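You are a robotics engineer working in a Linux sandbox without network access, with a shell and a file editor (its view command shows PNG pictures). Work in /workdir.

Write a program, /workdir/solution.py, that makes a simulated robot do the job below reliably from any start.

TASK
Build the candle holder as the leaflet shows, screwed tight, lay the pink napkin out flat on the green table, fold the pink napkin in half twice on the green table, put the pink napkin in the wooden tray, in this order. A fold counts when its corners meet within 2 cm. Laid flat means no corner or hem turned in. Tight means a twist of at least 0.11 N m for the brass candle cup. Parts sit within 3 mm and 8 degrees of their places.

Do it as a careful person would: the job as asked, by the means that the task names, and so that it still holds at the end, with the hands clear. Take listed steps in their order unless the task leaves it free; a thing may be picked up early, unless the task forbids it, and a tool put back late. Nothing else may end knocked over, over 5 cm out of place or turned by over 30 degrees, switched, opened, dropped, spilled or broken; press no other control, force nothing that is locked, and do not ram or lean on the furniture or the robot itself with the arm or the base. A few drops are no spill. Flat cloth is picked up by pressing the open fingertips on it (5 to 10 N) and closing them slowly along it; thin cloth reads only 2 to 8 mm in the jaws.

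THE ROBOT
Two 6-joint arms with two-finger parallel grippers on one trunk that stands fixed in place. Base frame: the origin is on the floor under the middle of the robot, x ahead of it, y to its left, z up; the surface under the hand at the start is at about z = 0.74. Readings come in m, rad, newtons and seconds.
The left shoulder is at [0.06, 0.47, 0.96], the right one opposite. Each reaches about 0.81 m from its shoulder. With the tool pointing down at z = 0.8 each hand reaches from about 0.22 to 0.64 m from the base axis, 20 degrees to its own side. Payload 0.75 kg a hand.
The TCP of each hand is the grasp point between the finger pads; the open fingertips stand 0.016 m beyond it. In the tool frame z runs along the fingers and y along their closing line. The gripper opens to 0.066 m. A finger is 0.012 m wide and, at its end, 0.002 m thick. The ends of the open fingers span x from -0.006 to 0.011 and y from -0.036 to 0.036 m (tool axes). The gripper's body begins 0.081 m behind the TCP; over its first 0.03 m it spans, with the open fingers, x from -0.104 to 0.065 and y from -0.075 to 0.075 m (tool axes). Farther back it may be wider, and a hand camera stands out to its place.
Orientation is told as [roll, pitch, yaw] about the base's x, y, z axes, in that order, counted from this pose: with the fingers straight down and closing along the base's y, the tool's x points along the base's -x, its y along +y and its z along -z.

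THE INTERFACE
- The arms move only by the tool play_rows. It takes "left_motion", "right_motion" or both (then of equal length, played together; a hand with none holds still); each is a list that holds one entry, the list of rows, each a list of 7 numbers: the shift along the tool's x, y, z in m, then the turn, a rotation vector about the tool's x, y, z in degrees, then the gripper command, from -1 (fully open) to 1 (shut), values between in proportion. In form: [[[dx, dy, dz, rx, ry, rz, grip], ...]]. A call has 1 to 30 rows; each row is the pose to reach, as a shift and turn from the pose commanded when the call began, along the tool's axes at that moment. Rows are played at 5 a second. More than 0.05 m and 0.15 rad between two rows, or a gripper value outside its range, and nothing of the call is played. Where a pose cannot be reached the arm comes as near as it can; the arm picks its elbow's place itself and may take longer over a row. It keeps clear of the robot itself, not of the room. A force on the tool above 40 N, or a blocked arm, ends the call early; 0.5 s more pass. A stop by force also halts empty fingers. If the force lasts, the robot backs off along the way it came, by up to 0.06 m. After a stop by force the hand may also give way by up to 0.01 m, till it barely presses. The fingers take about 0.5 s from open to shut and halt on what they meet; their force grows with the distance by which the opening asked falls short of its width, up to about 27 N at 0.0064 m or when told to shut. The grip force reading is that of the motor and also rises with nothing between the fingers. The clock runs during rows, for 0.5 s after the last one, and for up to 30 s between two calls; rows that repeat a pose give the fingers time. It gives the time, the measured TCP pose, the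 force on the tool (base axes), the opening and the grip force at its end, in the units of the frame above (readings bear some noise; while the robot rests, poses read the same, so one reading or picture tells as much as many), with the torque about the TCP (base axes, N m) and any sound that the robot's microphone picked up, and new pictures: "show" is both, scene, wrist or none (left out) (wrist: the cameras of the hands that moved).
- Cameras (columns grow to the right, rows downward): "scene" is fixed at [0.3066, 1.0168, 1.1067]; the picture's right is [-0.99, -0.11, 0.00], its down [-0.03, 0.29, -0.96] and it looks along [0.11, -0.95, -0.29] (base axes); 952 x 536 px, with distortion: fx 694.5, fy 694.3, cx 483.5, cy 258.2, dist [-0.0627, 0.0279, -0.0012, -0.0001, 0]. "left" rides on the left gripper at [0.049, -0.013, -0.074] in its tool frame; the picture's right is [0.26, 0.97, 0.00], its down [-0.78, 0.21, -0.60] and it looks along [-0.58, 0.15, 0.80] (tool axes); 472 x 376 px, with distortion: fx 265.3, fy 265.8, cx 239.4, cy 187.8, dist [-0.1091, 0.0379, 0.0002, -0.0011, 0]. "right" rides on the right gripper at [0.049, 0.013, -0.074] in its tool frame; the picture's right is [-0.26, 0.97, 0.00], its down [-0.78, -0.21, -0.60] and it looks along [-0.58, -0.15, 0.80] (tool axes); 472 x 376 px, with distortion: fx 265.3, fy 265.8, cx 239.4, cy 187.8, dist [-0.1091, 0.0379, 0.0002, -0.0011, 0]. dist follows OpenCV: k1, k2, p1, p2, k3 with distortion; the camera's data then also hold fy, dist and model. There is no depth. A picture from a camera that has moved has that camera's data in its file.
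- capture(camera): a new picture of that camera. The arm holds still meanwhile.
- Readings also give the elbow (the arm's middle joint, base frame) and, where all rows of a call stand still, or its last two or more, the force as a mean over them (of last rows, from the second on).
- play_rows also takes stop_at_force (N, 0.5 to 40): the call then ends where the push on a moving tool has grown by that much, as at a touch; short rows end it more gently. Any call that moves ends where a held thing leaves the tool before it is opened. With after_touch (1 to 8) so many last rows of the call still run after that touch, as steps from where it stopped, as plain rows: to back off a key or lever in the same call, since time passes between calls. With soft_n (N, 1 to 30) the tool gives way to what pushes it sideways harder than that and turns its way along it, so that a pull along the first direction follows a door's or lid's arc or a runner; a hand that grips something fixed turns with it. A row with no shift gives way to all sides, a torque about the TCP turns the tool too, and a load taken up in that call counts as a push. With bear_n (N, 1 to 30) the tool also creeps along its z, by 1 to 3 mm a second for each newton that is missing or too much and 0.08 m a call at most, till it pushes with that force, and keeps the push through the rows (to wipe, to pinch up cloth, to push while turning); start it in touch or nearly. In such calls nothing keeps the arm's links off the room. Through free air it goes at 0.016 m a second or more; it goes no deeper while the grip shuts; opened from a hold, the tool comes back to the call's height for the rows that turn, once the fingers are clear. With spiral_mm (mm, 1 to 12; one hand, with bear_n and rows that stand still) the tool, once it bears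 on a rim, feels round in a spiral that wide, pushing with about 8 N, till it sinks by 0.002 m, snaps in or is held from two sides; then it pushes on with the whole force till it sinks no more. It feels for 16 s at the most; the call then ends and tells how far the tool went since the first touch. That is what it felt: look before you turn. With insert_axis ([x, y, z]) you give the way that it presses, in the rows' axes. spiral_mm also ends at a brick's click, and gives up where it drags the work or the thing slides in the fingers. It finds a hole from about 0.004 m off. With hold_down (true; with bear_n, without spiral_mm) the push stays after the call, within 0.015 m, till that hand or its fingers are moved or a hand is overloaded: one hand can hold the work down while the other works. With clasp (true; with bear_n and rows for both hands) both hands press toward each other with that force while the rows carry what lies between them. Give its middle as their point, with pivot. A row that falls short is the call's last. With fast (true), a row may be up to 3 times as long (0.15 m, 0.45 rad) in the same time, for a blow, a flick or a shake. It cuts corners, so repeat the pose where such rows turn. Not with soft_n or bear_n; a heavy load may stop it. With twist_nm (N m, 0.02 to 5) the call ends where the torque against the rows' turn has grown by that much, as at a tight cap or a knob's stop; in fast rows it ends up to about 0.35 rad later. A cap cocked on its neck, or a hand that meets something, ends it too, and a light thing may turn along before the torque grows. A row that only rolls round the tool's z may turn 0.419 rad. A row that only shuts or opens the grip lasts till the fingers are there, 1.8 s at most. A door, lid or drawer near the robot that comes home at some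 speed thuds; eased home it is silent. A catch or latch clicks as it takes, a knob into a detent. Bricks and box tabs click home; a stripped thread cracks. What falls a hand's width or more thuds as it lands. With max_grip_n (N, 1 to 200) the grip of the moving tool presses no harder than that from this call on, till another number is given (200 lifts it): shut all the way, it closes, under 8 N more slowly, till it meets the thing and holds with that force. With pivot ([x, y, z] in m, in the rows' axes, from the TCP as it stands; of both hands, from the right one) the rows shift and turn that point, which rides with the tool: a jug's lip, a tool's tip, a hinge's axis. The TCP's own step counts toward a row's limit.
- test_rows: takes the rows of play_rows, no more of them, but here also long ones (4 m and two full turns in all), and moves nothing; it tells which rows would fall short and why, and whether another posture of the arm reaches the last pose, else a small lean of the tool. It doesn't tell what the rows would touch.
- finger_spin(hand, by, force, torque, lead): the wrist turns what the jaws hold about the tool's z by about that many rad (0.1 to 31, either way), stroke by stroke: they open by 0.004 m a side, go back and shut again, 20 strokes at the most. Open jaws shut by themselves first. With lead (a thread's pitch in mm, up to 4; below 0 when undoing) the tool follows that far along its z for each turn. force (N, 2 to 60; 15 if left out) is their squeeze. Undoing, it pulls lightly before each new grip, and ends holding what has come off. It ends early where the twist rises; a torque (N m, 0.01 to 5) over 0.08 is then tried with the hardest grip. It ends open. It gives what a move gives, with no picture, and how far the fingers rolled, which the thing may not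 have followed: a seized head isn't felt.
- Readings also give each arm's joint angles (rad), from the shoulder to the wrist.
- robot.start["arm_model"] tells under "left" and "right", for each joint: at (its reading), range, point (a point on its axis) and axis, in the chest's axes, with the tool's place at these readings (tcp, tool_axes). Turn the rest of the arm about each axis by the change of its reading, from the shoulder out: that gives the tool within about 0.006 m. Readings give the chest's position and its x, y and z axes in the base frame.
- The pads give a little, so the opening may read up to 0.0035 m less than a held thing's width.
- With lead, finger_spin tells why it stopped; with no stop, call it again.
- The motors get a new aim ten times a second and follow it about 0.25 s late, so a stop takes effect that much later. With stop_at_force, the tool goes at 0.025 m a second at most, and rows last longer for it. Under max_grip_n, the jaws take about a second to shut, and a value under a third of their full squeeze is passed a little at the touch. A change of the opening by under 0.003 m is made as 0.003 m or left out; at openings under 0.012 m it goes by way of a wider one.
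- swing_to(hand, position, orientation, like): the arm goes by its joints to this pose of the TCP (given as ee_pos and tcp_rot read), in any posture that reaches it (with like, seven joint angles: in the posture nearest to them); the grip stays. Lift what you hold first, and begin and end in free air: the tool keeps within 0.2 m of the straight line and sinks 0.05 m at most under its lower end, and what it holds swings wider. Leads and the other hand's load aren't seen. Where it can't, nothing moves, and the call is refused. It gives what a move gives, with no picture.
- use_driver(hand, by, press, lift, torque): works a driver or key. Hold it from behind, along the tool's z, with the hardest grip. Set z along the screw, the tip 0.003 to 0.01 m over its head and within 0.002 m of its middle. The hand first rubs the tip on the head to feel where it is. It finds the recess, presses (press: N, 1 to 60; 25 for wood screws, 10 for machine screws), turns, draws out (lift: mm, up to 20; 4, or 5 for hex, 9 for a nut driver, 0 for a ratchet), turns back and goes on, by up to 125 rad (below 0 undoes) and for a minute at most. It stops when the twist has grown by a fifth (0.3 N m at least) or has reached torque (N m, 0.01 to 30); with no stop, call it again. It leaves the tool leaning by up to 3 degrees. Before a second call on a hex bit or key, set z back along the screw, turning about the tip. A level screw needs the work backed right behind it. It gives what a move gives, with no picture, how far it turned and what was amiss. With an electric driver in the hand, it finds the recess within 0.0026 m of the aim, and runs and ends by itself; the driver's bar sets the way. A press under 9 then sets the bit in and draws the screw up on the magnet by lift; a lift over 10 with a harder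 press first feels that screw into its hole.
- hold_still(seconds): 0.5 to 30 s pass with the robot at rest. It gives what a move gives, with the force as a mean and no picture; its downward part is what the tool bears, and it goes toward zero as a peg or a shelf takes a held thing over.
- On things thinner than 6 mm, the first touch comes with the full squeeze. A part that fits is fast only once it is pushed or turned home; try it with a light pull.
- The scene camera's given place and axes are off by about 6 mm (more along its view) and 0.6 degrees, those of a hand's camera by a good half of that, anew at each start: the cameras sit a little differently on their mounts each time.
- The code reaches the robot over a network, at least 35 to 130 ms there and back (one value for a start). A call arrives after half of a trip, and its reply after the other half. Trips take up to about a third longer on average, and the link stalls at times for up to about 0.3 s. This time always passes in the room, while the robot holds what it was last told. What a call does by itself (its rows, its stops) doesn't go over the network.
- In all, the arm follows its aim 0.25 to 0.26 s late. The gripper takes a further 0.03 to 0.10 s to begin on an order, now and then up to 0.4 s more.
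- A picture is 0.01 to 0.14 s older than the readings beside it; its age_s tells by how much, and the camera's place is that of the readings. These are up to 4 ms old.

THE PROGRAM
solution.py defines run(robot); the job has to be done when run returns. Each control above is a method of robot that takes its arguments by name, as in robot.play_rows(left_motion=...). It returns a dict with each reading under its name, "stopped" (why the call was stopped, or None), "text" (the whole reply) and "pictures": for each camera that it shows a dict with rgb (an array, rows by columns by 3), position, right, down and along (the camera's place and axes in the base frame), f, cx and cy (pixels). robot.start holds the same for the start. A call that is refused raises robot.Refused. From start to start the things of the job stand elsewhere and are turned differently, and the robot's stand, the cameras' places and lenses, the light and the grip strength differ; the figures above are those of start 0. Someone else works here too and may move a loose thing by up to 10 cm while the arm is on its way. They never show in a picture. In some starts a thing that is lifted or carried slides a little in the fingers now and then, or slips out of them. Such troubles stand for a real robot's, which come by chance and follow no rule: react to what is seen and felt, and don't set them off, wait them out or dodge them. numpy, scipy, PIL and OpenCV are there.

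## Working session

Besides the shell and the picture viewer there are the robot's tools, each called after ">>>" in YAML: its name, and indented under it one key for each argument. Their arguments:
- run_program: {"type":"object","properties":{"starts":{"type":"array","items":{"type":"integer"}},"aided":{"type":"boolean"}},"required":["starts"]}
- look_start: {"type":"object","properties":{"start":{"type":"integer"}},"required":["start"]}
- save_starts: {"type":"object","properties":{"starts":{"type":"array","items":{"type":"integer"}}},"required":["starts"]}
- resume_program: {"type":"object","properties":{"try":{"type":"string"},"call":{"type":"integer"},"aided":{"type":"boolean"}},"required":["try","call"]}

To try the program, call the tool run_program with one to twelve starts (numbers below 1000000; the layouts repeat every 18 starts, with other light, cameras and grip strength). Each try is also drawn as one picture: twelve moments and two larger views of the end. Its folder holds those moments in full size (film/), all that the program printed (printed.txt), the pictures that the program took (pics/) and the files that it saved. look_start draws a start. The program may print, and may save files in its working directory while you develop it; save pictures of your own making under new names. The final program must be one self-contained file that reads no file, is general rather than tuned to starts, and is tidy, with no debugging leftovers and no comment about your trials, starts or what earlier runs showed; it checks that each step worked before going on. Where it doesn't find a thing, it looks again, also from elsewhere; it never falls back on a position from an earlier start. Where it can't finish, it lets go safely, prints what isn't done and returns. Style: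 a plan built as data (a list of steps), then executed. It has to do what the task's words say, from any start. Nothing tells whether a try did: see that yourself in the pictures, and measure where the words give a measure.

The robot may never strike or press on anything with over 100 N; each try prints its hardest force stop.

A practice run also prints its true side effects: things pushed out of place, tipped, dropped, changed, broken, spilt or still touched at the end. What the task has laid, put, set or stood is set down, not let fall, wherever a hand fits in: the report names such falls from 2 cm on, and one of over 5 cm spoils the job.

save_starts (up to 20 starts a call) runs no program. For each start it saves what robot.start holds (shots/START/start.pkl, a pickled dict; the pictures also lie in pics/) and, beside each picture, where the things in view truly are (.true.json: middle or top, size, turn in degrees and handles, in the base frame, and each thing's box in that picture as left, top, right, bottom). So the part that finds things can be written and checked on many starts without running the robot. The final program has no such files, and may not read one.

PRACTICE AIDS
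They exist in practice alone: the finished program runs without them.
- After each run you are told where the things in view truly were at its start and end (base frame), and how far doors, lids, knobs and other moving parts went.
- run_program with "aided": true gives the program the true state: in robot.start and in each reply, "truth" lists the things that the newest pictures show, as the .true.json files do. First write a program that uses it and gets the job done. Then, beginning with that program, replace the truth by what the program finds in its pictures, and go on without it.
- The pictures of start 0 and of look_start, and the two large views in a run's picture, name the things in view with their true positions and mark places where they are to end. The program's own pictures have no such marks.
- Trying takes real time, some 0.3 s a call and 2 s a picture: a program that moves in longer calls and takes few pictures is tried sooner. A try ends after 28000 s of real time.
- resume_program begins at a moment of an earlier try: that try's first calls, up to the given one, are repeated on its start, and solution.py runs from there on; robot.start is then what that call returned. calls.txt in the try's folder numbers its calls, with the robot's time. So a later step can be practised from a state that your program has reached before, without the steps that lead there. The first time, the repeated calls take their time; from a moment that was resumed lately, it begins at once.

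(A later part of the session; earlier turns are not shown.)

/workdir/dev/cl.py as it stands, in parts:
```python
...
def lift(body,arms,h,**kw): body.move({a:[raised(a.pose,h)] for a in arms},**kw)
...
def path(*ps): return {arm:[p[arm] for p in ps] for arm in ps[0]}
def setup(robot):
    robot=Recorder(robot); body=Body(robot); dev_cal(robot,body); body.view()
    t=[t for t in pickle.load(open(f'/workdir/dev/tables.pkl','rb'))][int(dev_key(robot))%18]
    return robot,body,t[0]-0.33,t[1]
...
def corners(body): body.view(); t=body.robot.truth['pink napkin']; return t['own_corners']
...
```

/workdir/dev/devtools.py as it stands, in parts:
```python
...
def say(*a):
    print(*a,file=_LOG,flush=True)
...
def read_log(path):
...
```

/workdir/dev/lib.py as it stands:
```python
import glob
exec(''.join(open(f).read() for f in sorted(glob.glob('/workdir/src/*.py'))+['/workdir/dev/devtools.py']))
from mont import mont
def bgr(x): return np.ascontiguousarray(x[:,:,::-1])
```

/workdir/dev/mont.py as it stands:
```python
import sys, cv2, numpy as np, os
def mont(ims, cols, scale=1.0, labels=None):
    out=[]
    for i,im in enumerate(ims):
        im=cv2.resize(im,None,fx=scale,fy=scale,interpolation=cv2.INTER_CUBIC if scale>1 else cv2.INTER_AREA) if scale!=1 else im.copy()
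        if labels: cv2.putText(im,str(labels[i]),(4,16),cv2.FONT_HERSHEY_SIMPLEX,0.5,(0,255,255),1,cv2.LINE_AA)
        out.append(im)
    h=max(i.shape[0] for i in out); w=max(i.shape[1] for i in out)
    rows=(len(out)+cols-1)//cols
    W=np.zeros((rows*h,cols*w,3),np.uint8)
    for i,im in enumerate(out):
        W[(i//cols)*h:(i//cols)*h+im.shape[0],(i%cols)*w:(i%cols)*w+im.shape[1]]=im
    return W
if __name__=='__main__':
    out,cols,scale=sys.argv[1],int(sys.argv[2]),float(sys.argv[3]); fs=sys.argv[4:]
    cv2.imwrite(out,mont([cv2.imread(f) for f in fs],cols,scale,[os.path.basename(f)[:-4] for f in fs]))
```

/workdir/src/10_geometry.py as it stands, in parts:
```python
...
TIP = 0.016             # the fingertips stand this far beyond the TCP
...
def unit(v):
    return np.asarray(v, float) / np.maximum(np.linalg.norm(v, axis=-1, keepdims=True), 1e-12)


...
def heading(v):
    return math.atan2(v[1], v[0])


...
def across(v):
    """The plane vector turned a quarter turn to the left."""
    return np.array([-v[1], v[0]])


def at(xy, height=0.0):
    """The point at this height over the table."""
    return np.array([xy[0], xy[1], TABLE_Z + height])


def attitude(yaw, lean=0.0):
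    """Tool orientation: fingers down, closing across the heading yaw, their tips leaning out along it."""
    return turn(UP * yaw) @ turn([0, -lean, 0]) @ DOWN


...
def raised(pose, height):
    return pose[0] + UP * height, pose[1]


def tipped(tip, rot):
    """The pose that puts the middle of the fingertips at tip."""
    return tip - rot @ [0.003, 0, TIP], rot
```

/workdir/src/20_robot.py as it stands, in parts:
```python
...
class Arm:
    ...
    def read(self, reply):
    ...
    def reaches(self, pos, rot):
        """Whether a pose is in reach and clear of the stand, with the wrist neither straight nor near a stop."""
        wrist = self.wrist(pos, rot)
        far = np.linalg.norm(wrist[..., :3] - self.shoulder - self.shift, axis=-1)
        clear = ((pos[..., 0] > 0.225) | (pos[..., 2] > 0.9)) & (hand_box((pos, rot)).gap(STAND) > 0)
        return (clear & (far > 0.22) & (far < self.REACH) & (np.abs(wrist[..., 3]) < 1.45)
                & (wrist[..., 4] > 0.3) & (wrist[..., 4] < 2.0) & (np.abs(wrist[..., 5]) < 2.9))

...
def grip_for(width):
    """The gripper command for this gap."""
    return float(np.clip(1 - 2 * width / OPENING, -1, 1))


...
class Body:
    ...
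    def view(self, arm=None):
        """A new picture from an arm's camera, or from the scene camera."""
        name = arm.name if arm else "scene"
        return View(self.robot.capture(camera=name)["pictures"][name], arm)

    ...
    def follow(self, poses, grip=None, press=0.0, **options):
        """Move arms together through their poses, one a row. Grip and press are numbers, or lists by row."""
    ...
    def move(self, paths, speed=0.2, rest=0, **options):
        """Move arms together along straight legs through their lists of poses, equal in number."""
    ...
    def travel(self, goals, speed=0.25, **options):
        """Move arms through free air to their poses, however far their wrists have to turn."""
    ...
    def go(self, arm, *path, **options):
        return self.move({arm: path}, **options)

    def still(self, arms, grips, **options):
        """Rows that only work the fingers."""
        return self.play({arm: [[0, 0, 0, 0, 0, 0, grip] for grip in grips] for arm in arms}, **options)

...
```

```bash
cd /workdir; cat dev/cl.py dev/x7.py dev/x8.py dev/x9.py; cat dev/devtools.py dev/mk.sh dev/rep2.sh
```

```text
SKIP_CAL=True
def look(body,centre,tag=''):
    body.travel({a:(at((max(centre[0]-0.16,0.22),centre[1]+0.24*a.side),0.28),attitude(-1.2*a.side,-0.15)) for a in body.arms},grip=-1)
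    views=[body.view(a) for a in body.arms]
    n=Napkin(views,centre); t=body.robot.truth['pink napkin']
    cv2.imwrite(f'nap{body.robot.n:03d}.png',draw_napkin(n,t)); say('LOOK',tag,body.robot.n,round(n.area/SIDE**2,3),t['lies_open'],t['top_z'],t['own_corners'],[round(float(c.score),2) for c in n.corners[:4]])
    return n
def tips(tip,rot): return tip-TIP*rot[:,2]+0.003*rot[:,0]*-1, rot
def flat_pose(arm,xy,yaw,h=0.001):
    for lean in (0,0.1,-0.1,0.2,-0.2,0.3,-0.3,0.4,-0.4,0.5,-0.5,0.6,-0.6,0.7,0.8):
        p=tips(at(xy,h),attitude(yaw,lean))
        if arm.reaches(*p) and arm.reaches(*raised(p,0.04)): return p
    say('!!! unreachable',arm.name,xy,yaw)
def pinch(body,ps,gap,force=7,step=0.005):
    body.move({a:[raised(p,0.06),raised(p,0.02)] for a,p in ps.items()},grip=grip_for(gap))
    body.move({a:[raised(p,0.006)] for a,p in ps.items()},speed=0.04)
    body.follow({a:[raised(p,0.003),p,p,p,p] for a,p in ps.items()},press=[0,0,force/2,force,force])
    f={a:a.force[2] for a in ps}; t0={a:a.tip for a in ps}
    body.still(ps,[grip_for(x) for x in np.r_[np.arange(gap-step,0.012,-step),0,0]])
    for a,p in ps.items(): aim=p[0]+TIP*p[1][:,2]; say('PINCH',a.name,'F',f[a],a.force[2],'w',a.width,'off',t0[a]-aim,a.tip-aim)
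def lift(body,arms,h,**kw): body.move({a:[raised(a.pose,h)] for a in arms},**kw)
def drag(body,ps,shift,force=4,grip=1):
    body.move({a:[raised(p,0.06),raised(p,0.02)] for a,p in ps.items()},grip=grip)
    body.move({a:[raised(p,0.006)] for a,p in ps.items()},speed=0.04)
    body.follow({a:[raised(p,0.003),p,p,p] for a,p in ps.items()},press=[0,0,force/2,force])
    t0={a:a.tip for a in ps}
    body.move({a:[(p[0]+np.r_[shift[a],0],p[1])] for a,p in ps.items()},speed=0.04,press=force)
    for a,p in ps.items(): say('DRAG',a.name,a.force,a.tip-t0[a],shift[a])
    lift(body,ps,0.06,speed=0.1)
def path(*ps): return {arm:[p[arm] for p in ps] for arm in ps[0]}
def setup(robot):
    robot=Recorder(robot); body=Body(robot); dev_cal(robot,body); body.view()
    t=[t for t in pickle.load(open(f'/workdir/dev/tables.pkl','rb'))][int(dev_key(robot))%18]
    return robot,body,t[0]-0.33,t[1]
def near_corner(n,xy): return min(n.corners,key=lambda c:norm(c.xy-np.array(xy)[:2]))
def tilt(rot,angle,axis=(0,1,0)): return turn(-np.array(axis,float)*angle)@rot
def corner_pinch(arm,c,gap,inset=0.015):
    yaw=heading(c.inward)+math.pi/2
    yaw=yaw if abs(wrap(yaw-arm.bearing(c.xy)))<math.pi/2 else yaw+math.pi
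    return flat_pose(arm,c.xy+c.inward*(inset+gap/2),yaw)
def two_corners(body,n,far=True):
    t=body.robot.truth['pink napkin']['own_corners']; t=sorted(t); t=t[2:] if far else t[:2]
    return [near_corner(n,c) for c in sorted(t,key=lambda c:-c[1])]
def spread(body,ps,way,gap=0.05,more=0.025,force=4):
    """ps: upright poses on the table"""
    body.move({a:[p] for a,p in ps.items()},speed=0.05); body.follow({a:[p,p] for a,p in ps.items()},press=[force/2,force])
    w=np.r_[np.arange(0.014,gap,0.009),gap]; sh=np.r_[w/2+0.004,gap/2+more/2,gap/2+more]; w=np.r_[w,gap,gap]
    t0={a:a.tip for a in ps}
    body.follow({a:[(p[0]+np.r_[way,0]*s,p[1]) for s in sh] for a,p in ps.items()},grip=[grip_for(x) for x in w],press=force)
    for a in ps: say('DRAG spread',a.name,a.force,a.tip-t0[a],a.width)
    lift(body,ps,0.07,speed=0.1)
def quad(n):
    """four best spread corners of the outline"""
    box=cv2.boxPoints(cv2.minAreaRect(n.rim.astype(np.float32)))
    c=np.array([n.rim[np.linalg.norm(n.rim-b,axis=1).argmin()] for b in box]); c=c[np.argsort(c[:,0])]
    near,far=c[:2][np.argsort(-c[:2,1])],c[2:][np.argsort(-c[2:,1])]
    return near[0],near[1],far[0],far[1]
def drag_pose(arm,xy,shift,yaw):
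    far=xy+shift if shift[0]>0 else xy
    return tips(at(xy,0.001),arm.reaching(at(far+[0.01,0]),attitude(yaw))[1])
def pair(body,centre,angle,sep,h,tl=0.0,inward=0.0,free=True,flip=False):
    """angle: heading of the normal (0: hands side by side, left at +y); tl: tips tilted along the normal"""
    n=toward(angle); s=across(n); out={}
    for a in body.arms:
        rot=tilt(attitude(heading(s*a.side),-inward) if flip else attitude(heading(-s*a.side),inward),tl,np.r_[s,0]); tip=at(np.array(centre)+s*a.side*sep/2,h)
        p=a.reaching(tip,rot) if free else (tip-TIP*rot[:,2],rot)
        if p is None or not a.reaches(*p): say('!!! pair',a.name,tip); p=(tip-TIP*rot[:,2],rot)
        out[a]=(p[0]-0.003*p[1][:,0],p[1])
    return out
def rect(n):
    (cx,cy),(w,h),ang=cv2.minAreaRect(n.rim.astype(np.float32)*1000); u=toward(math.radians(ang))
    if w<h: w,h,u=h,w,across(u)
    return np.array([cx,cy])/1000,u,w/1000,h/1000
def corners(body): body.view(); t=body.robot.truth['pink napkin']; return t['own_corners']
def hem(body,n,far):
    a,b=two_corners(body,n,far); t=body.robot.truth['pink napkin']['own_corners']
    if not os.path.exists('.link'):
        x=0.54 if far else 0.27; return np.array([x,-0.035]),np.array([0,1.0]),0.32
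    tt=sorted(t); tt=tt[2:] if far else tt[:2]; tt=[np.array(c[:2]) for c in sorted(tt,key=lambda c:-c[1])]
    pa,pb=[c.xy if norm(c.xy-q)<0.012 else q for c,q in zip((a,b),tt)]
    return (pa+pb)/2,unit(pa-pb),norm(pa-pb)
def along(body,mid,s,span,h,slack=0.0):
    """both hands on a line along s, closing along it"""
    return {a:Station(at(mid+s*a.side*span/2,h),heading(s),0,slack) for a in body.arms}
def planned(st):
    cost,ps=plan_hands(st)
    if ps is None:
        for k,s in enumerate(st): say('!!! station',k,[(a.name,s[a].tip,[len(s[a].choices(a,f,())[0]) for f in (1,-1)]) for a in s])
        raise Failed('no plan')
    return ps
def approach(body,ps,wide=0.03):
    body.travel({a:(p[0]+[0,wide*a.side,0.09],p[1]) for a,p in ps.items()})
def stretch(body,tipsLR,pull,force=4):
    st=[{a:Station(at(tipsLR[a]+pull[a]*k,0.001),math.pi/2,0,0.3) for a in body.arms} for k in (0,1)]
    ps=planned(st); approach(body,ps[0])
    body.move({a:[raised(p,0.02)] for a,p in ps[0].items()},grip=1)
    body.move({a:[raised(p,0.006)] for a,p in ps[0].items()},speed=0.04)
    body.follow({a:[raised(p,0.003),p,p,p] for a,p in ps[0].items()},press=[0,0,force/2,force])
    t0={a:a.tip for a in body.arms}
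    body.move(legs(ps[1:]),speed=0.05,press=force)
    for a in body.arms: say('DRAG',a.name,a.force,a.tip-t0[a],pull[a])
    lift(body,body.arms,0.06,speed=0.1)
def true_quad(body):
    t=[np.array(c[:2]) for c in sorted(body.robot.truth['pink napkin']['own_corners'])]
    return sorted(t[:2],key=lambda c:-c[1])+sorted(t[2:],key=lambda c:-c[1])
def pull(body,froms,tos,force=2):
    st=[{a:Station(at(p[a],0.001),math.pi/2,0,0.3) for a in body.arms} for p in (froms,tos)]
    ps=planned(st); approach(body,ps[0])
    body.move({a:[raised(p,0.02)] for a,p in ps[0].items()},grip=1)
    body.move({a:[raised(p,0.006)] for a,p in ps[0].items()},speed=0.04)
    body.follow({a:[raised(p,0.002),p,p] for a,p in ps[0].items()},press=[0,force/2,force])
    for k in range(3):
        body.move(legs(ps[1:]),speed=0.06,press=force)
        miss=[ps[1][a][0]-a.pos for a in body.arms]; say('DRAG',k,miss,[round(a.force[2]) for a in body.arms])
        if max(norm(m[:2]) for m in miss)<0.004: break
    lift(body,body.arms,0.06,speed=0.1)
def square_up(body,centre,k,angle=0):
    nl,nr,fl,fr=true_quad(body); L,R=body.arms; x=toward(angle)*0.16; y=across(x)
    (a,ta),(b,tb)=((fl,centre+x+y),(nr,centre-x-y)) if k==0 else ((nl,centre-x+y),(fr,centre+x-y))
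    d=unit(a-b); e=unit(ta-tb)
    pull(body,{L:a-d*0.016,R:b+d*0.016},{L:ta-e*0.014,R:tb+e*0.014})
def fold(body,c,a0,sep,e,a1,tl,slack):
    A=lambda *a:abreast(body,*a); nn=toward(a1)
    st=[A(c,a0,sep,0.001),A(c,a0,sep,0.18,0,0.9),A(e+nn*0.14,a1,sep,0.175,0,0.9),A(e+nn*0.08,a1,sep,0.125,tl/2,0.9),A(e,a1,sep,0.015,tl,slack)]
    ps=planned(st)
    approach(body,ps[0],0.08)
    pinch(body,ps[0],0.045)
    body.move(legs([{a:raised(p,0.03) for a,p in ps[0].items()}]+ps[1:3]),speed=0.12,grip=1,rest=3); say('W',body.left.width,body.right.width,corners(body))
    body.move(legs(ps[3:]),speed=0.12)
    body.still(body.arms,[0.4,0]); body.move({a:[(a.pos+np.r_[-nn*0.015,0.07],a.rot)] for a in body.arms},speed=0.1)
    body.travel({a:(a.pos+[0,0.08*a.side,0.04],a.rot) for a in body.arms})
def pass_along(body,n,far,gap,y0,xs,xe,inset=0.008):
    mid,s,w=hem(body,n,far); out=-across(s)*(1 if far else -1); Y=np.array([0,1.0]); X=np.array([1.0,0])*(1 if far else -1)
    span=w-2*inset-gap; held=SIDE-2*inset-2*gap-0.004; end=np.array([xe,y0]); start=np.array([xs,y0])
    A=lambda *a:along(body,*a); H=0.26
    st=[A(mid-out*0.01,s,span,0.001),A(mid-out*0.02,s,held,0.06,0.45),A((mid+start)/2,Y,held,0.27,0.6),A(start,Y,held,H+0.06,0.6),
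        A(start,Y,held,H+0.02,0.3),A(start+X*0.08,Y,held,H,0.3),A(start+X*0.16,Y,held,H-0.025,0.3),A((start+X*0.16+end)/2,Y,held,0.13,0.3),A(end,Y,held,0.02,0.0),A(end+X*0.003,Y,held-0.026,0.001),A(end+X*0.04,Y,held+gap+0.03,0.001)]
    ps=planned(st)
    for a in body.arms:
        ridge=ps[0][a][1].T@np.r_[-out,0]
        for k in (4,5,6):
            ln=0.31-0.032*(1+(ps[k][a][1]@ridge)[2]); ps[k][a]=raised(ps[k][a],ln-H); say('W len',a.name,k,round(ln,3))
    approach(body,ps[0]); pinch(body,ps[0],gap)
    body.move(legs(ps[1:2]),speed=0.1,grip=1); say('W',body.left.width,body.right.width)
    body.move(legs(ps[2:5]),speed=0.15,rest=4); say('W hang',corners(body))
    body.move(legs(ps[5:7]),speed=0.12); say('W touch',corners(body))
    body.move(legs(ps[7:9]),speed=0.15); body.view(body.left); say('W',corners(body))
    body.move(legs(ps[9:10]),speed=0.05); body.follow({a:[p,p] for a,p in ps[9].items()},press=[1,2]); body.view(body.left)
    ws=np.linspace(0.014,0.05,6); t0={a:a.tip for a in body.arms}
    body.follow({a:[between(ps[9][a],ps[10][a],k/8) for k in range(1,9)] for a in body.arms},grip=[grip_for(x) for x in [*ws,0.05,0.05]],press=2); body.view(body.left)
    say('DRAG spread',[(a.tip-t0[a],a.force[2],a.tip[2]) for a in body.arms])
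    lift(body,body.arms,0.07,speed=0.1)
def run(robot):
    robot,body,front,y0=setup(robot); L,R=body.arms; y0-=0.045; centre=np.array([0.45,y0])
    n=look(body,centre,'begin')
    pass_along(body,n,True,0.035,y0,0.235,0.575); n=look(body,centre,'far')
def run(robot):
    robot,body,front,y0=setup(robot); L,R=body.arms; centre=np.array([0.45,-0.04])
    n=look(body,centre,'begin')
    for k in (0,1,0,1):
        square_up(body,centre,k); n=look(body,centre,'sq')
        if n.area/SIDE**2>0.975: break
    nl,nr,fl,fr=true_quad(body); s=unit(nl+fl-nr-fr); nn=-across(s); c=(nl+nr+fl+fr)/4; sep=norm(nl+fl-nr-fr)/2-0.032
    phi=math.radians(-15); c1=np.array([0.435,-0.045])
    fold(body,c,heading(nn),sep,c1-toward(phi)*0.08,phi,0.5,0.0)
    n=look(body,c1,'fold1'); c,u,w,h=rect(n); u=u*np.sign(u[1]); say('W rect',c,u,w,h); sep=h-0.032
    if not os.path.exists('.link'): c,u,sep=c1,across(toward(phi)),0.128
    fold(body,c,heading(u),sep,c-u*0.08,heading(u),0.4,0.9)
    n=look(body,c1,'fold2'); body.view()
def run(robot):
    robot,body,front,y0=setup(robot); L,R=body.arms
    a,b=np.array([0.518,0.098]),np.array([0.44,-0.21]); s=unit(a-b); out=-across(s); mid=(a+b)/2
    for gap,force,inset,cross in ((0.06,7,0.016,0),(0.06,16,0.016,0),(0.06,7,0.002,0),(0.06,2,0.016,0),(0.06,7,0.016,1)):
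        xy=mid-out*inset; p=planned([{R:Station(at(xy,0.001),heading(out if cross else s))}])[0]
        approach(body,p,0); pinch(body,p,gap,force); body.go(R,raised(p[R],0.05),speed=0.1,grip=1,rest=1)
        body.view(L); say('W',gap,force,inset,cross,R.width,corners(body),robot.truth['pink napkin']['centre'])
        body.go(R,raised(p[R],0.003),speed=0.08); body.follow({R:[p[R]]*2},press=[2,4]); body.still([R],[grip_for(x) for x in (0.015,0.03,0.045,0.06,0.066)]); lift(body,[R],0.06)
    look(body,mid,'end')
# ---- development only ----
import pickle, time, os, sys
np.set_printoptions(precision=4, suppress=True, linewidth=170)
_LOG=open('dev.txt','w') if os.path.exists('.link') else sys.stdout
def say(*a):
    print(*a,file=_LOG,flush=True)
class Recorder:
    def __init__(s,robot):
        s._r=robot; s.start=robot.start; s.Refused=robot.Refused; s.n=0; s.truth={}; s._t(robot.start)
        s.f=open('log.pkl','wb'); pickle.dump(('start',{},robot.start),s.f); s.t0=time.time(); s.time=robot.start.get('t',0)
    def _t(s,r):
        for t in r.get('truth') or []:
            if 'centre' in t: s.truth[t['name']]=t
    def __getattr__(s,name):
        def call(**kw):
            r=getattr(s._r,name)(**kw); s.n+=1; s._t(r); s.time=r.get('t',s.time)
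            r2=dict(r)
            if r.get('pictures'):
                r2['pictures']={c:{**p,'rgb':cv2.imencode('.png',p['rgb'])[1]} for c,p in r['pictures'].items()}
            pickle.dump((name,kw,r2),s.f); s.f.flush()
            if name!='capture':
                hs=[h for h in('left','right') if h+'_motion' in kw or kw.get('hand')==h]
                say(f"  [{s.n}] t={s.time:.1f} rt={time.time()-s.t0:.0f} {name}",{k:v for k,v in kw.items() if 'motion' not in k} or '',*[f"{h[0]}:{len(kw.get(h+'_motion',[[]])[0])} {r[h+'_ee_pos']} F{r[h+'_force']} Tz{r[h+'_torque'][2]} w{r[h+'_width']}" for h in hs if h+'_ee_pos' in r],(r.get('stopped') or '')[:150],*[l for l in r['text'].split('\n') if ':' not in l[:32] and not l.startswith(('stopped','left joints','right joints'))],*[l for l in r['text'].split('\n') if l.startswith('sound')])
            else: say(f"  [{s.n}] capture {kw['camera']}")
            return r
        return call
def read_log(path):
    out=[]
    with open(path+'/log.pkl','rb') as f:
        while True:
            try: x=pickle.load(f)
            except Exception: break
            if isinstance(x,list): return x
            for p in (x[2].get('pictures') or {}).values():
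                if p['rgb'].ndim<3: p['rgb']=cv2.imdecode(p['rgb'],1)
            out.append(x)
    return out
class Replay:
    def __init__(s,start): s.start=start
def logged_views(path):
    L=read_log(path); body=Body(Replay(L[0][2])); V=[]
    for n,(name,kw,r) in enumerate(L):
        if 'left_ee_pos' in r: body.take(r)
        for c,p in (r.get('pictures') or {}).items():
            v=View(p,{'left':body.left,'right':body.right}.get(c)); v.n=n; v.cam=c; v.raw=p; v.truth={t['name']:t for t in r.get('truth') or [] if 'centre' in t}; V.append(v)
    return L,body,V
def dev_key(robot):
    return os.path.basename(os.getcwd()).split('_start')[1].split('_')[0]
def dev_cal(robot, body):
    """calibrate, or load the calibration when resumed"""
    f=f'/workdir/dev/cal/{dev_key(robot)}.pkl'
    if robot.start['t']>0.5 or (os.path.exists(f) and globals().get('SKIP_CAL')):
        for a,c in zip(body.arms,pickle.load(open(f,'rb'))): a.offsets,a.mount,a.shift,a.table=c
        return
    views,spots,share,unsure=calibrate(body); say('cal',len(spots),share,np.degrees(unsure))
    for a in body.arms: say(np.degrees(a.offsets),a.mount)
    pickle.dump([(a.offsets,a.mount,a.shift,a.table) for a in body.arms],open(f,'wb'))
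def load_cal(body,key,V=()):
    for a,c in zip(body.arms,pickle.load(open(f'/workdir/dev/cal/{key}.pkl','rb'))): a.offsets,a.mount,a.shift,a.table=c
    for v in V: v.place()
def map_image(top):
    t=top.tint; g=t[...,2]-(t[...,0]+t[...,1])/3
    im=np.clip(np.exp(np.dstack([g+t[...,1]-0.1,g,g+t[...,0]-0.1]))*150,0,255).astype(np.uint8)*top.known[...,None].astype(np.uint8)
    return np.ascontiguousarray(im[::-1,::-1])
def map_px(top,xy):
    p=(np.asarray(xy)[...,:2]-top.origin)/top.step; n=len(top.xy)
    return np.round(np.stack([n-1-p[...,1],n-1-p[...,0]],-1)).astype(np.int32)
def draw_napkin(nap,truth=None,marks=()):
    top=nap.map; im=map_image(top); P=lambda xy:tuple(int(x) for x in map_px(top,xy))
    cv2.polylines(im,[map_px(top,nap.rim)],True,(255,120,0),1)
    for c in nap.corners:
        for d in (c.first,c.second): cv2.line(im,P(c.xy),P(c.xy+0.02*d),(0,0,0),1)
        cv2.putText(im,f'{c.score:.2f}',P(c.xy-0.02*c.inward+[0,0.012]),0,0.4,(0,0,160),1)
    if truth:
        for k,c in enumerate(truth['own_corners']): cv2.circle(im,P(c),2,(0,255,255),-1); cv2.putText(im,str(k),P(c),0,0.4,(0,255,255),1)
    for m in marks: cv2.circle(im,P(m),3,(0,200,0),-1)
    return im
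#!/bin/bash
cd /workdir; cat src/*.py dev/devtools.py $(for f in "$@"; do echo dev/$f; done) > solution.py; python3 -m py_compile solution.py && date
#!/bin/bash
# text + maps + all left/scene pictures between looks of the last run
cd /workdir; R=${1:-$(ls runs | tail -1)}; date; grep -E '^(PINCH|W |LOOK|DRAG|!!)' runs/$R/dev.txt | cut -c1-200
python3 - $R <<'P'
import sys; sys.path.insert(0,'/workdir/dev')
from lib import *
R=sys.argv[1]; L=read_log('/workdir/runs/'+R); ims=[cv2.resize(cv2.imread(f)[60:538],(472,376)) for f in sorted(glob.glob(f'/workdir/runs/{R}/nap*.png'))][1:]
for n in range(2,len(L)):
    for c,p in (L[n][2].get('pictures') or {}).items():
        im=bgr(p['rgb'])
        if c=='scene': ims.append(cv2.resize(im[60:380,250:650],(472,376),interpolation=cv2.INTER_CUBIC))
        elif c=='left' and not (n+1<len(L) and 'right' in (L[n+1][2].get('pictures') or {})): ims.append(im)
cv2.imwrite('/workdir/v/a.png',mont(ims,4,0.7))
P
```

```bash
cd /workdir; grep -E '^(PINCH|W |LOOK)' runs/017_start11/dev.txt | cut -c1-220; grep -E '^(PINCH|W |LOOK)' runs/016_start11/dev.txt | cut -c1-220 | tail -14; python3 - <<'P'
import sys; sys.path.insert(0,'/workdir/dev')
from lib import *
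L=read_log('/workdir/runs/017_start11')
for t in L[-1][2]['truth']: print(t)
P
cat dev/fake.py | head -50
```

```text
PINCH right F 19.6 18.4 w 0.0281 off [-0.0006  0.0014  0.0016] [0.001  0.0023 0.0022]
W 0.06 7 0.016 0 0.0 [[0.529, 0.078, 0.745], [0.463, -0.195, 0.743], [0.459, -0.202, 0.741], [0.53, 0.089, 0.741]] [0.417, -0.038, 0.742]
PINCH right F 26.0 23.55 w 0.0076 off [0.0033 0.0042 0.002 ] [0.004  0.0097 0.0022]
W 0.06 16 0.016 0 0.0038 [[0.53, 0.045, 0.744], [0.489, -0.147, 0.743], [0.485, -0.17, 0.741], [0.531, 0.067, 0.741]] [0.419, -0.038, 0.748]
PINCH right F 19.7 17.66 w 0.0068 off [0.0011 0.0041 0.0023] [0.0044 0.0056 0.0025]
W 0.06 7 0.002 0 0.0046 [[0.534, -0.026, 0.743], [0.499, -0.139, 0.742], [0.508, -0.141, 0.741], [0.54, 0.001, 0.741]] [0.428, -0.05, 0.758]
PINCH right F 13.5 11.66 w 0.0068 off [0.0013 0.0021 0.0018] [0.0023 0.0045 0.0018]
W 0.06 2 0.016 0 0.0068 [[0.54, -0.033, 0.742], [0.507, -0.136, 0.743], [0.518, -0.134, 0.741], [0.536, -0.035, 0.741]] [0.432, -0.055, 0.76]
PINCH right F 18.9 17.54 w 0.0091 off [0.0028 0.0021 0.0018] [0.0003 0.0068 0.0019]
W 0.06 7 0.016 1 0.0084 [[0.551, 0.025, 0.741], [0.492, -0.198, 0.742], [0.5, -0.197, 0.741], [0.545, 0.003, 0.741]] [0.439, -0.066, 0.749]
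LOOK end 64 0.413 0.42 0.78 [[0.54, 0.037, 0.743], [0.493, -0.187, 0.742], [0.501, -0.183, 0.741], [0.535, 0.017, 0.741]] [0.82, 0.71, 0.54, 0.39]
LOOK begin 4 0.843 0.82 0.767 [[0.62, 0.115, 0.741], [0.613, -0.178, 0.741], [0.375, -0.24, 0.741], [0.309, 0.076, 0.742]] [0.95, 0.15, 0.1, 0.08]
LOOK sq 13 0.923 0.91 0.76 [[0.62, 0.109, 0.741], [0.613, -0.188, 0.741], [0.291, -0.205, 0.741], [0.303, 0.112, 0.742]] [0.94, 0.81, 0.53, 0.02]
LOOK sq 23 0.998 0.99 0.753 [[0.613, 0.113, 0.741], [0.608, -0.202, 0.741], [0.284, -0.198, 0.741], [0.291, 0.128, 0.743]] [0.8, 0.71, 0.42, 0.04]
PINCH left F 8.0 9.79 w 0.0019 off [ 0.0003  0.0003 -0.002 ] [-0.0004 -0.0004 -0.0018]
PINCH right F 14.1 14.01 w 0.0023 off [0.0009 0.0013 0.0012] [ 0.0025 -0.0002  0.0013]
W 0.0019 0.0023 [[0.553, 0.093, 0.775], [0.463, -0.212, 0.762], [0.456, -0.216, 0.76], [0.549, 0.097, 0.77]]
LOOK fold1 37 0.518 0.51 0.755 [[0.517, 0.092, 0.748], [0.442, -0.208, 0.742], [0.437, -0.213, 0.741], [0.519, 0.104, 0.741]] [0.9, 0.89, 0.6, 0.04]
W rect [ 0.3998 -0.0337] [0.2708 0.9626] 0.3344794616699219 0.1684233856201172
PINCH left F 10.6 12.22 w 0.0046 off [-0.0006 -0.0041  0.0017] [ 0.0019 -0.0024  0.0015]
PINCH right F 13.5 12.72 w 0.0019 off [0.001  0.0019 0.0021] [0.0026 0.0025 0.0019]
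W 0.0023 0.0019 [[0.495, 0.022, 0.771], [0.481, -0.003, 0.766], [0.401, -0.045, 0.741], [0.41, 0.025, 0.741]]
LOOK fold2 51 0.249 0.27 0.779 [[0.485, 0.006, 0.741], [0.474, -0.051, 0.741], [0.399, -0.052, 0.741], [0.41, 0.025, 0.741]] [0.82, 0.59, 0.42, 0.19]
{'name': 'birch foot', 'centre': [0.439, 0.361, 0.769], 'size': [0.094, 0.094, 0.059], 'yaw': 174.0, 'tilt': 0, 'foot_top_z': [0.74, 0.799]}
{'name': 'teal leaf collar', 'centre': [0.303, 0.368, 0.746], 'size': [0.112, 0.097, 0.012], 'yaw': 88.0, 'tilt': 0, 'foot_top_z': [0.74, 0.752]}
{'name': 'red berry ring', 'centre': [0.379, 0.206, 0.746], 'size': [0.059, 0.059, 0.012], 'yaw': 72.0, 'tilt': 0, 'foot_top_z': [0.74, 0.752]}
{'name': 'brass drip dish', 'centre': [0.559, 0.246, 0.745], 'size': [0.054, 0.054, 0.011], 'yaw': 171.0, 'tilt': 0, 'foot_top_z': [0.74, 0.751]}
{'name': 'short red candle', 'centre': [0.303, 0.463, 0.777], 'size': [0.021, 0.021, 0.075], 'yaw': 33.0, 'tilt': 0, 'foot_top_z': [0.74, 0.815]}
{'name': 'brass candle cup', 'centre': [0.573, 0.149, 0.755], 'size': [0.028, 0.028, 0.03], 'yaw': 120.0, 'tilt': 0, 'foot_top_z': [0.74, 0.77]}
{'name': 'pink napkin', 'centre': [0.428, -0.055, 0.746], 'corners': [[0.338, -0.189, 0.741], [0.501, -0.183, 0.741], [0.54, 0.037, 0.743], [0.4, 0.107, 0.741]], 'top_z': 0.78, 'own_corners': [[0.54, 0.037, 0.743], [0.493, -0.187, 0.742], [0.501, -0.183, 0.741], [0.535, 0.017, 0.741]], 'lies_open': 0.42}
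{'name': 'green table', 'top': [0.555, 0.0, 0.74], 'size': [0.98, 0.66], 'yaw': -90.0}
{'name': 'wooden tray', 'top': [0.422, -0.355, 0.745], 'size': [0.218, 0.218], 'yaw': -86.0}
{'name': 'wooden tray', 'centre': [0.422, -0.355, 0.754], 'size': [0.235, 0.235, 0.028], 'yaw': -86.0, 'tilt': 0, 'foot_top_z': [0.74, 0.768]}
{'name': 'twine roll', 'centre': [0.385, -0.6, 0.759], 'size': [0.05, 0.05, 0.038], 'yaw': -90.0, 'tilt': 0, 'foot_top_z': [0.74, 0.778]}
"""Dry run: python3 fake.py RUN  -> runs solution.py's run() on a kinematic robot over a flat picture of that run's table."""
import sys, os, shutil
run=sys.argv[1]; key=run.split('_start')[1]
d=f'/workdir/v/fake_start{key}'; shutil.rmtree(d,ignore_errors=True); os.makedirs(d); os.chdir(d)
if os.environ.get('QUIET'): open('.link','w')
exec(open('/workdir/solution.py').read().replace("def run(robot)","def run_(robot)"))
Lg,B0,V0=logged_views('/workdir/runs/'+run); load_cal(B0,key,V0)
wv=[v for v in V0 if v.arm]
sel=[v for v in wv if str(v.n) in sys.argv[2].split(',')] if len(sys.argv)>2 else wv[-2:]
TOP=Map(sel,(0.45,0.1),0.55); TINT=np.where(TOP.known[...,None],TOP.tint,0).astype(np.float32)
class Fake:
    class Refused(Exception): pass
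    def __init__(s):
        s.start=Lg[0][2]; s.b=Body(Replay(s.start)); load_cal(s.b,key); s.r=dict(s.start); s.t=0
        s.cmd={a:a.chain(a.q+a.sag(a.q))[2:] for a in s.b.arms}; s.v0={a:[v for v in wv if v.cam==a.name][0] for a in s.b.arms}
        s.truth=sel[-1].truth; s.slack={a:np.zeros(6) for a in s.b.arms}; s.qc={a:a.q+a.sag(a.q) for a in s.b.arms}
    def put(s,a,pos,rot,grip):
        qc=a.solve(pos,rot,s.qc[a]); p,r=a.chain(qc)[2:]
        if norm(p-pos)>0.003: print('!!! short',a.name,pos,norm(p-pos))
        if (qc<a.limits[:,0]).any() or (qc>a.limits[:,1]).any(): print('!!! limit',a.name,qc)
        if pos[2]<0.9 and (pos[0]<0.215 or hand_box((pos+UP*0.012,rot)).gap(STAND)<-0.02): print('!!! stand',a.name,pos)
        s.slack[a]=np.clip(s.slack[a]+qc-s.qc[a],-1.2*a.STICK,1.2*a.STICK); s.qc[a]=qc
        q=qc-a.sag(qc)-s.slack[a]; p,r=a.chain(q)[2:]
        low=a.chain(q+a.offsets); low=(low[2]+TIP*low[3][:,2])[2]-TABLE_Z
        if low<0: q=a.solve(p-UP*low,r,q); p,r=a.chain(q)[2:]
        m=r@DOWN.T; j=np.array(s.r[a.name+'_joint angles'],float); j[a.JOINTS]=q
        s.r.update({a.name+'_ee_pos':list(p.round(4)),a.name+'_tcp_rot':[math.atan2(m[2,1],m[2,2]),-math.asin(m[2,0]),math.atan2(m[1,0],m[0,0])],a.name+'_joint angles':list(j),a.name+'_width':round(max((1-grip)/2*OPENING,0.002),4)})
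        a.read(s.r)
    def reply(s,**kw):
        return {**s.r,'t':s.t,'stopped':None,'text':'','pictures':{},'truth':list(s.truth.values()),**kw}
    def play_rows(s,**kw):
        M={a:np.array(kw[a.name+'_motion'][0]) for a in s.b.arms if a.name+'_motion' in kw}; n=len(next(iter(M.values())))
        assert 1<=n<=30 and all(len(m)==n for m in M.values())
        for a,m in M.items():
            dd=np.diff(np.r_[np.zeros((1,7)),m],axis=0)
            if np.linalg.norm(dd[:,:3],axis=1).max()>0.05 or (np.linalg.norm(np.radians(dd[:,3:6]),axis=1).max()>0.15 and np.abs(m[:,:5]).max()>0): print('!!! REFUSED',np.linalg.norm(dd[:,:3],axis=1).max(),np.linalg.norm(np.radians(dd[:,3:6]),axis=1).max())
        c0=dict(s.cmd); worst=9
        for k in range(n):
            for a,m in M.items():
                s.cmd[a]=(c0[a][0]+c0[a][1]@m[k,:3],c0[a][1]@turn(np.radians(m[k,3:6]))); s.put(a,*s.cmd[a],m[k,6])
            worst=min(worst,hand_box(s.b.left.pose).gap(hand_box(s.b.right.pose)))
        if worst<0.005: print('!!! hands gap',worst)
        if 'bear_n' in kw:
            for a,m in M.items():
                s.cmd[a]=(s.cmd[a][0]-UP*min(0.08,a.tip[2]-TABLE_Z+0.008),s.cmd[a][1]); s.put(a,*s.cmd[a],m[-1,6])
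        s.t+=0.5+0.2*n
        return s.reply()
    def hold_still(s,seconds): s.t+=seconds; return s.reply()
    def capture(s,camera):
        p=dict([v for v in V0 if v.cam==camera][0].raw)
```

```bash
cd /workdir; cat > dev/x10.py <<'E'
def variant():
    f='/workdir/dev/variant.txt'; k=int(open(f).read())
    if os.path.exists('.link'): open(f,'w').write(str(k+1))
    return k
def pinch2(body,ps,gap,force,end,rise=0.0,step=0.005):
    body.move({a:[raised(p,0.02)] for a,p in ps.items()},grip=grip_for(gap))
    body.move({a:[raised(p,0.006)] for a,p in ps.items()},speed=0.04)
    body.follow({a:[raised(p,0.003),p,p,p] for a,p in ps.items()},press=[0,0,force/2,force])
    f={a:a.force[2] for a in ps}; t0={a:a.tip for a in ps}
    w=np.r_[np.arange(gap-step,0.012,-step),0,0]; s=np.linspace(0,1,len(w))
    body.follow({a:[raised(p,rise*k) for k in s] for a,p in ps.items()},grip=[grip_for(x) for x in w],press=force+(end-force)*s)
    for a,p in ps.items(): aim=p[0]+TIP*p[1][:,2]; say('PINCH',a.name,'F',f[a],a.force[2],'w',a.width,'off',t0[a]-aim,a.tip-aim)
def run(robot):
    robot,body,front,y0=setup(robot); L,R=body.arms; v=variant()
    sets=[[(0.045,2,2,0),(0.045,16,16,0),(0.055,2,0,0.004)],[(0.066,2,2,0),(0.055,7,7,0),(0.066,7,0,0.003)]][v]
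    for k,(gap,force,end,rise) in enumerate(sets):
        c=np.array(corners(body))[:,:2]; a,b=c[0],c[1]; s=unit(a-b); out=-across(s)
        xy=[(a+b)/2,a-s*0.064,b+s*0.064][k]-out*0.008
        p=tipped(at(xy,0.001),attitude(heading(-out)))
        if not R.reaches(*p): say('!!! reach',xy)
        body.travel({R:raised(p,0.07)}); pinch2(body,{R:p},gap,force,end,rise); body.view(R)
        body.go(R,raised(p,0.025),speed=0.1,grip=1,rest=1); body.view(R); say('W',gap,force,end,rise,R.width,corners(body))
        body.go(R,raised(p,0.004),speed=0.08); body.still([R],[grip_for(x) for x in (0.015,0.03)]); lift(body,[R],0.06)
E
echo 0 > dev/variant.txt; dev/mk.sh cl.py x10.py; python3 dev/fake.py 008_start11 38,39 | grep '!!!'
```

```text
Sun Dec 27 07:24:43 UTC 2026
!!! reach [ 0.2625 -0.0017]
!!! reach [0.2606 0.0778]
!!! reach [ 0.2644 -0.0812]
```

>>> resume_program:
  try: "016_start11"
  call: 179
  aided: true

```text
start 11: the program ran to its end; ended at 327 s after 40 calls; force stops 0; side effects: none; picture: runs/018_start11/film.png
truly, at the start (base frame, m): birch foot middle [0.439, 0.361, 0.769], turned 174.0 degrees; teal leaf collar middle [0.303, 0.368, 0.746], turned 88.0 degrees; red berry ring middle [0.379, 0.206, 0.746], turned 72.0 degrees; brass drip dish middle [0.559, 0.246, 0.745], turned 171.0 degrees; short red candle middle [0.303, 0.463, 0.777], turned 33.0 degrees; brass candle cup middle [0.573, 0.148, 0.755], turned 120.0 degrees; pink napkin middle [0.395, 0.024, 0.756], its own corners [[0.436, 0.031, 0.741], [0.473, -0.026, 0.748], [0.392, -0.087, 0.741], [0.309, 0.135, 0.741]], 31% lying open; green table top [0.555, 0.0, 0.74], turned -90.0 degrees; wooden tray top [0.422, -0.355, 0.745], turned -86.0 degrees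; wooden tray middle [0.422, -0.355, 0.754], turned -86.0 degrees
truly, at the end (base frame, m): birch foot middle [0.439, 0.361, 0.769], turned 174.0 degrees; teal leaf collar middle [0.303, 0.368, 0.746], turned 88.0 degrees; red berry ring middle [0.379, 0.206, 0.746], turned 72.0 degrees; brass drip dish middle [0.559, 0.246, 0.745], turned 171.0 degrees; short red candle middle [0.303, 0.463, 0.777], turned 33.0 degrees; brass candle cup middle [0.573, 0.149, 0.755], turned 120.0 degrees; pink napkin middle [0.412, -0.04, 0.743], its own corners [[0.533, 0.056, 0.746], [0.46, -0.191, 0.743], [0.447, -0.207, 0.741], [0.525, 0.094, 0.741]], 49% lying open; green table top [0.555, 0.0, 0.74], turned -90.0 degrees; wooden tray top [0.422, -0.355, 0.745], turned -86.0 degrees; wooden tray middle [0.422, -0.355, 0.754], turned -86.0 degrees; candle holder leaflet middle [0.766, 0.185, 0.873], turned -84.0 degrees
```

>>> resume_program:
  try: "016_start11"
  call: 179
  aided: true

```text
start 11: the program ran to its end; ended at 334 s after 40 calls; force stops 0; side effects: none; picture: runs/019_start11/film.png
truly, at the start (base frame, m): birch foot middle [0.439, 0.361, 0.769], turned 174.0 degrees; teal leaf collar middle [0.303, 0.368, 0.746], turned 88.0 degrees; red berry ring middle [0.379, 0.206, 0.746], turned 72.0 degrees; brass drip dish middle [0.559, 0.246, 0.745], turned 171.0 degrees; short red candle middle [0.303, 0.463, 0.777], turned 33.0 degrees; brass candle cup middle [0.573, 0.148, 0.755], turned 120.0 degrees; pink napkin middle [0.395, 0.024, 0.756], its own corners [[0.436, 0.031, 0.741], [0.473, -0.026, 0.748], [0.392, -0.087, 0.741], [0.309, 0.135, 0.741]], 31% lying open; green table top [0.555, 0.0, 0.74], turned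 -90.0 degrees; wooden tray top [0.422, -0.355, 0.745], turned -86.0 degrees; wooden tray middle [0.422, -0.355, 0.754], turned -86.0 degrees
truly, at the end (base frame, m): birch foot middle [0.439, 0.361, 0.769], turned 174.0 degrees; teal leaf collar middle [0.303, 0.368, 0.746], turned 88.0 degrees; red berry ring middle [0.379, 0.206, 0.746], turned 72.0 degrees; brass drip dish middle [0.559, 0.246, 0.745], turned 171.0 degrees; short red candle middle [0.303, 0.463, 0.777], turned 33.0 degrees; brass candle cup middle [0.573, 0.149, 0.755], turned 120.0 degrees; pink napkin middle [0.42, -0.023, 0.743], its own corners [[0.532, 0.073, 0.745], [0.479, -0.162, 0.747], [0.48, -0.172, 0.741], [0.515, 0.125, 0.741]], 49% lying open; green table top [0.555, 0.0, 0.74], turned -90.0 degrees; wooden tray top [0.422, -0.355, 0.745], turned -86.0 degrees; wooden tray middle [0.422, -0.355, 0.754], turned -86.0 degrees; candle holder leaflet middle [0.766, 0.185, 0.873], turned -84.0 degrees
```

```bash
cd /workdir; grep -hE '^(PINCH|W |LOOK)' runs/018_start11/dev.txt runs/019_start11/dev.txt | cut -c1-200; cat > dev/pics.py <<'P'
import sys; sys.path.insert(0,'/workdir/dev')
from lib import *
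cam=sys.argv[1]; cols=int(sys.argv[2]); sc=float(sys.argv[3]); crop=[int(x) for x in sys.argv[4].split(',')] if sys.argv[4]!='-' else None; ims=[]
for R in sys.argv[5:]:
    R,*sel=R.split(':'); L=read_log(glob.glob('/workdir/runs/'+R+'*')[0])
    for n in range(1,len(L)):
        if sel and not any((int(s.split('-')[0])<=n<=int(s.split('-')[-1])) for s in sel): continue
        for c,p in (L[n][2].get('pictures') or {}).items():
            if c in cam:
                im=bgr(p['rgb']); im=im[crop[1]:crop[3],crop[0]:crop[2]] if crop else im
                if c=='scene' and not crop and cam!='scene': im=im[60:380,250:650]; im=cv2.resize(im,(472,376),interpolation=cv2.INTER_CUBIC)
                im=cv2.resize(im,None,fx=sc,fy=sc,interpolation=cv2.INTER_CUBIC if sc>1 else cv2.INTER_AREA); cv2.putText(im,f'{R[:3]}:{n}',(3,13),0,0.45,(0,255,255),1); ims.append(im)
cv2.imwrite('/workdir/v/a.png',mont(ims,cols,1))
P
python3 dev/pics.py right 4 1.4 90,110,330,300 018 019
```

```text
PINCH right F 11.3 12.28 w 0.0042 off [-0.0001  0.0014  0.0019] [0.0012 0.0018 0.0019]
W 0.045 2 2 0 0.0015 [[0.53, 0.065, 0.743], [0.449, -0.199, 0.743], [0.44, -0.211, 0.741], [0.524, 0.095, 0.741]]
PINCH right F 3.1 3.7 w 0.0395 off [-0.0363 -0.0375  0.0026] [-0.0365 -0.0375  0.0027]
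W 0.045 16 16 0 0.0 [[0.534, 0.055, 0.746], [0.455, -0.197, 0.743], [0.441, -0.211, 0.741], [0.525, 0.094, 0.741]]
PINCH right F 8.1 -2.7 w 0.0 off [-0.     -0.0002  0.0015] [0.0006 0.0018 0.0036]
W 0.055 2 0 0.004 0.0 [[0.533, 0.056, 0.746], [0.46, -0.191, 0.743], [0.447, -0.207, 0.741], [0.525, 0.094, 0.741]]
PINCH right F 12.0 13.02 w 0.0068 off [-0.      0.0008  0.002 ] [0.0026 0.0007 0.0017]
W 0.066 2 2 0 0.0015 [[0.527, 0.083, 0.744], [0.467, -0.185, 0.742], [0.465, -0.191, 0.741], [0.521, 0.107, 0.741]]
PINCH right F 1.8 4.45 w 0.0019 off [-0.0431 -0.0458  0.0048] [-0.0447 -0.0476  0.0024]
W 0.055 7 7 0 0.0019 [[0.538, 0.058, 0.741], [0.472, -0.18, 0.743], [0.469, -0.188, 0.741], [0.519, 0.117, 0.741]]
PINCH right F 13.3 -3.0 w 0.0011 off [ 0.0009 -0.0005  0.0014] [ 0.0018 -0.0001  0.0024]
W 0.066 7 0 0.003 0.0 [[0.532, 0.073, 0.745], [0.479, -0.16, 0.748], [0.48, -0.17, 0.741], [0.515, 0.125, 0.741]]
```

View /workdir/v/a.png

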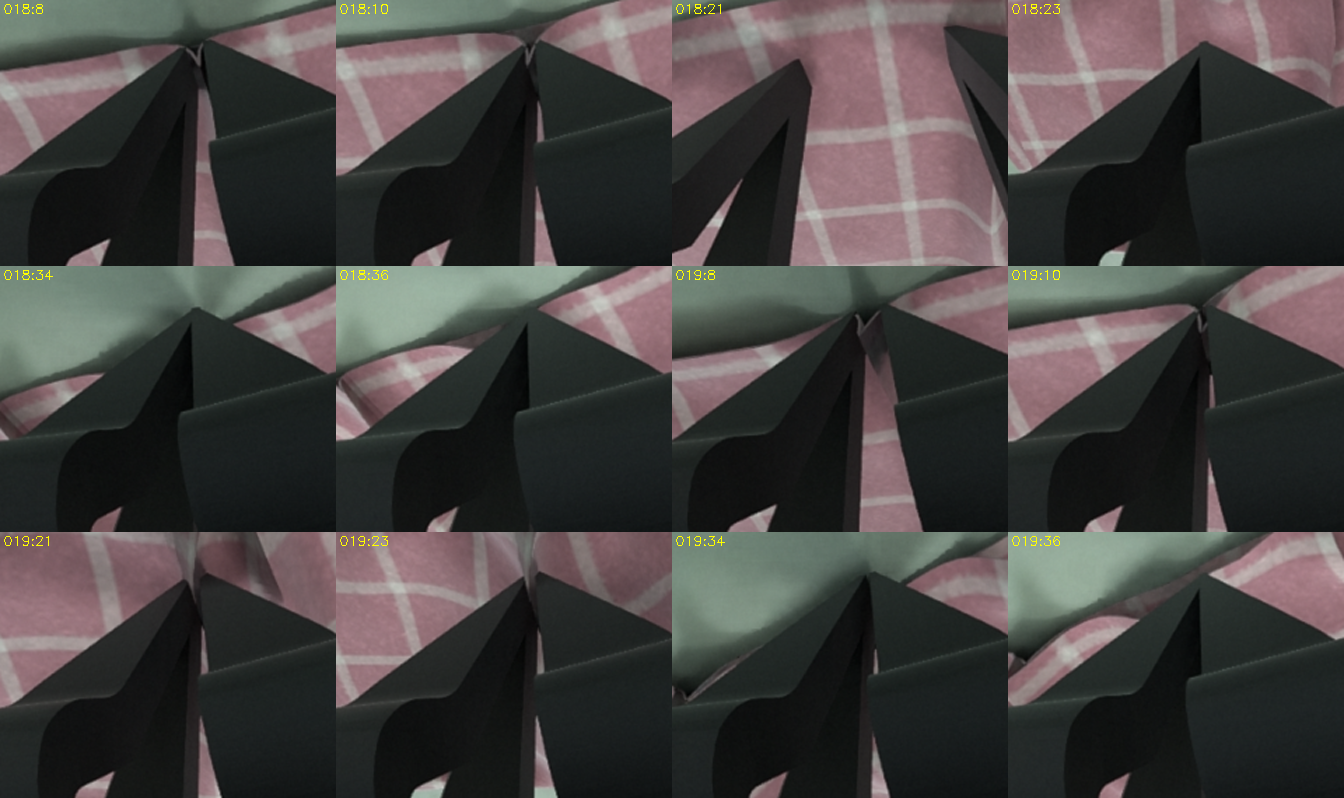

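```bash
cd /workdir; python3 - <<'P'
import sys; sys.path.insert(0,'/workdir/dev')
from lib import *
ims=[]
for R,n in (('018',8),('019',8),('019',10)):
    L=read_log(glob.glob('/workdir/runs/'+R+'*')[0]); im=bgr(L[n][2]['pictures']['right']['rgb'])[110:210,170:300]
    ims.append(cv2.resize(np.clip((im/255.)**0.7*280,0,255).astype(np.uint8),None,fx=3.4,fy=3.4,interpolation=cv2.INTER_CUBIC))
a=mont(ims,3,1)
f=[cv2.imread(x) for x in (sorted(glob.glob('runs/017*/nap*.png'))[-1],sorted(glob.glob('runs/016*/nap*.png'))[0])]
b=np.hstack([cv2.resize(x[100:500,80:480],(663,663),interpolation=cv2.INTER_CUBIC) for x in f])
w=min(a.shape[1],b.shape[1]); cv2.imwrite('v/a.png',np.vstack([a[:,:w],b[:,:w]]))
P
```

```text
(no output)
```

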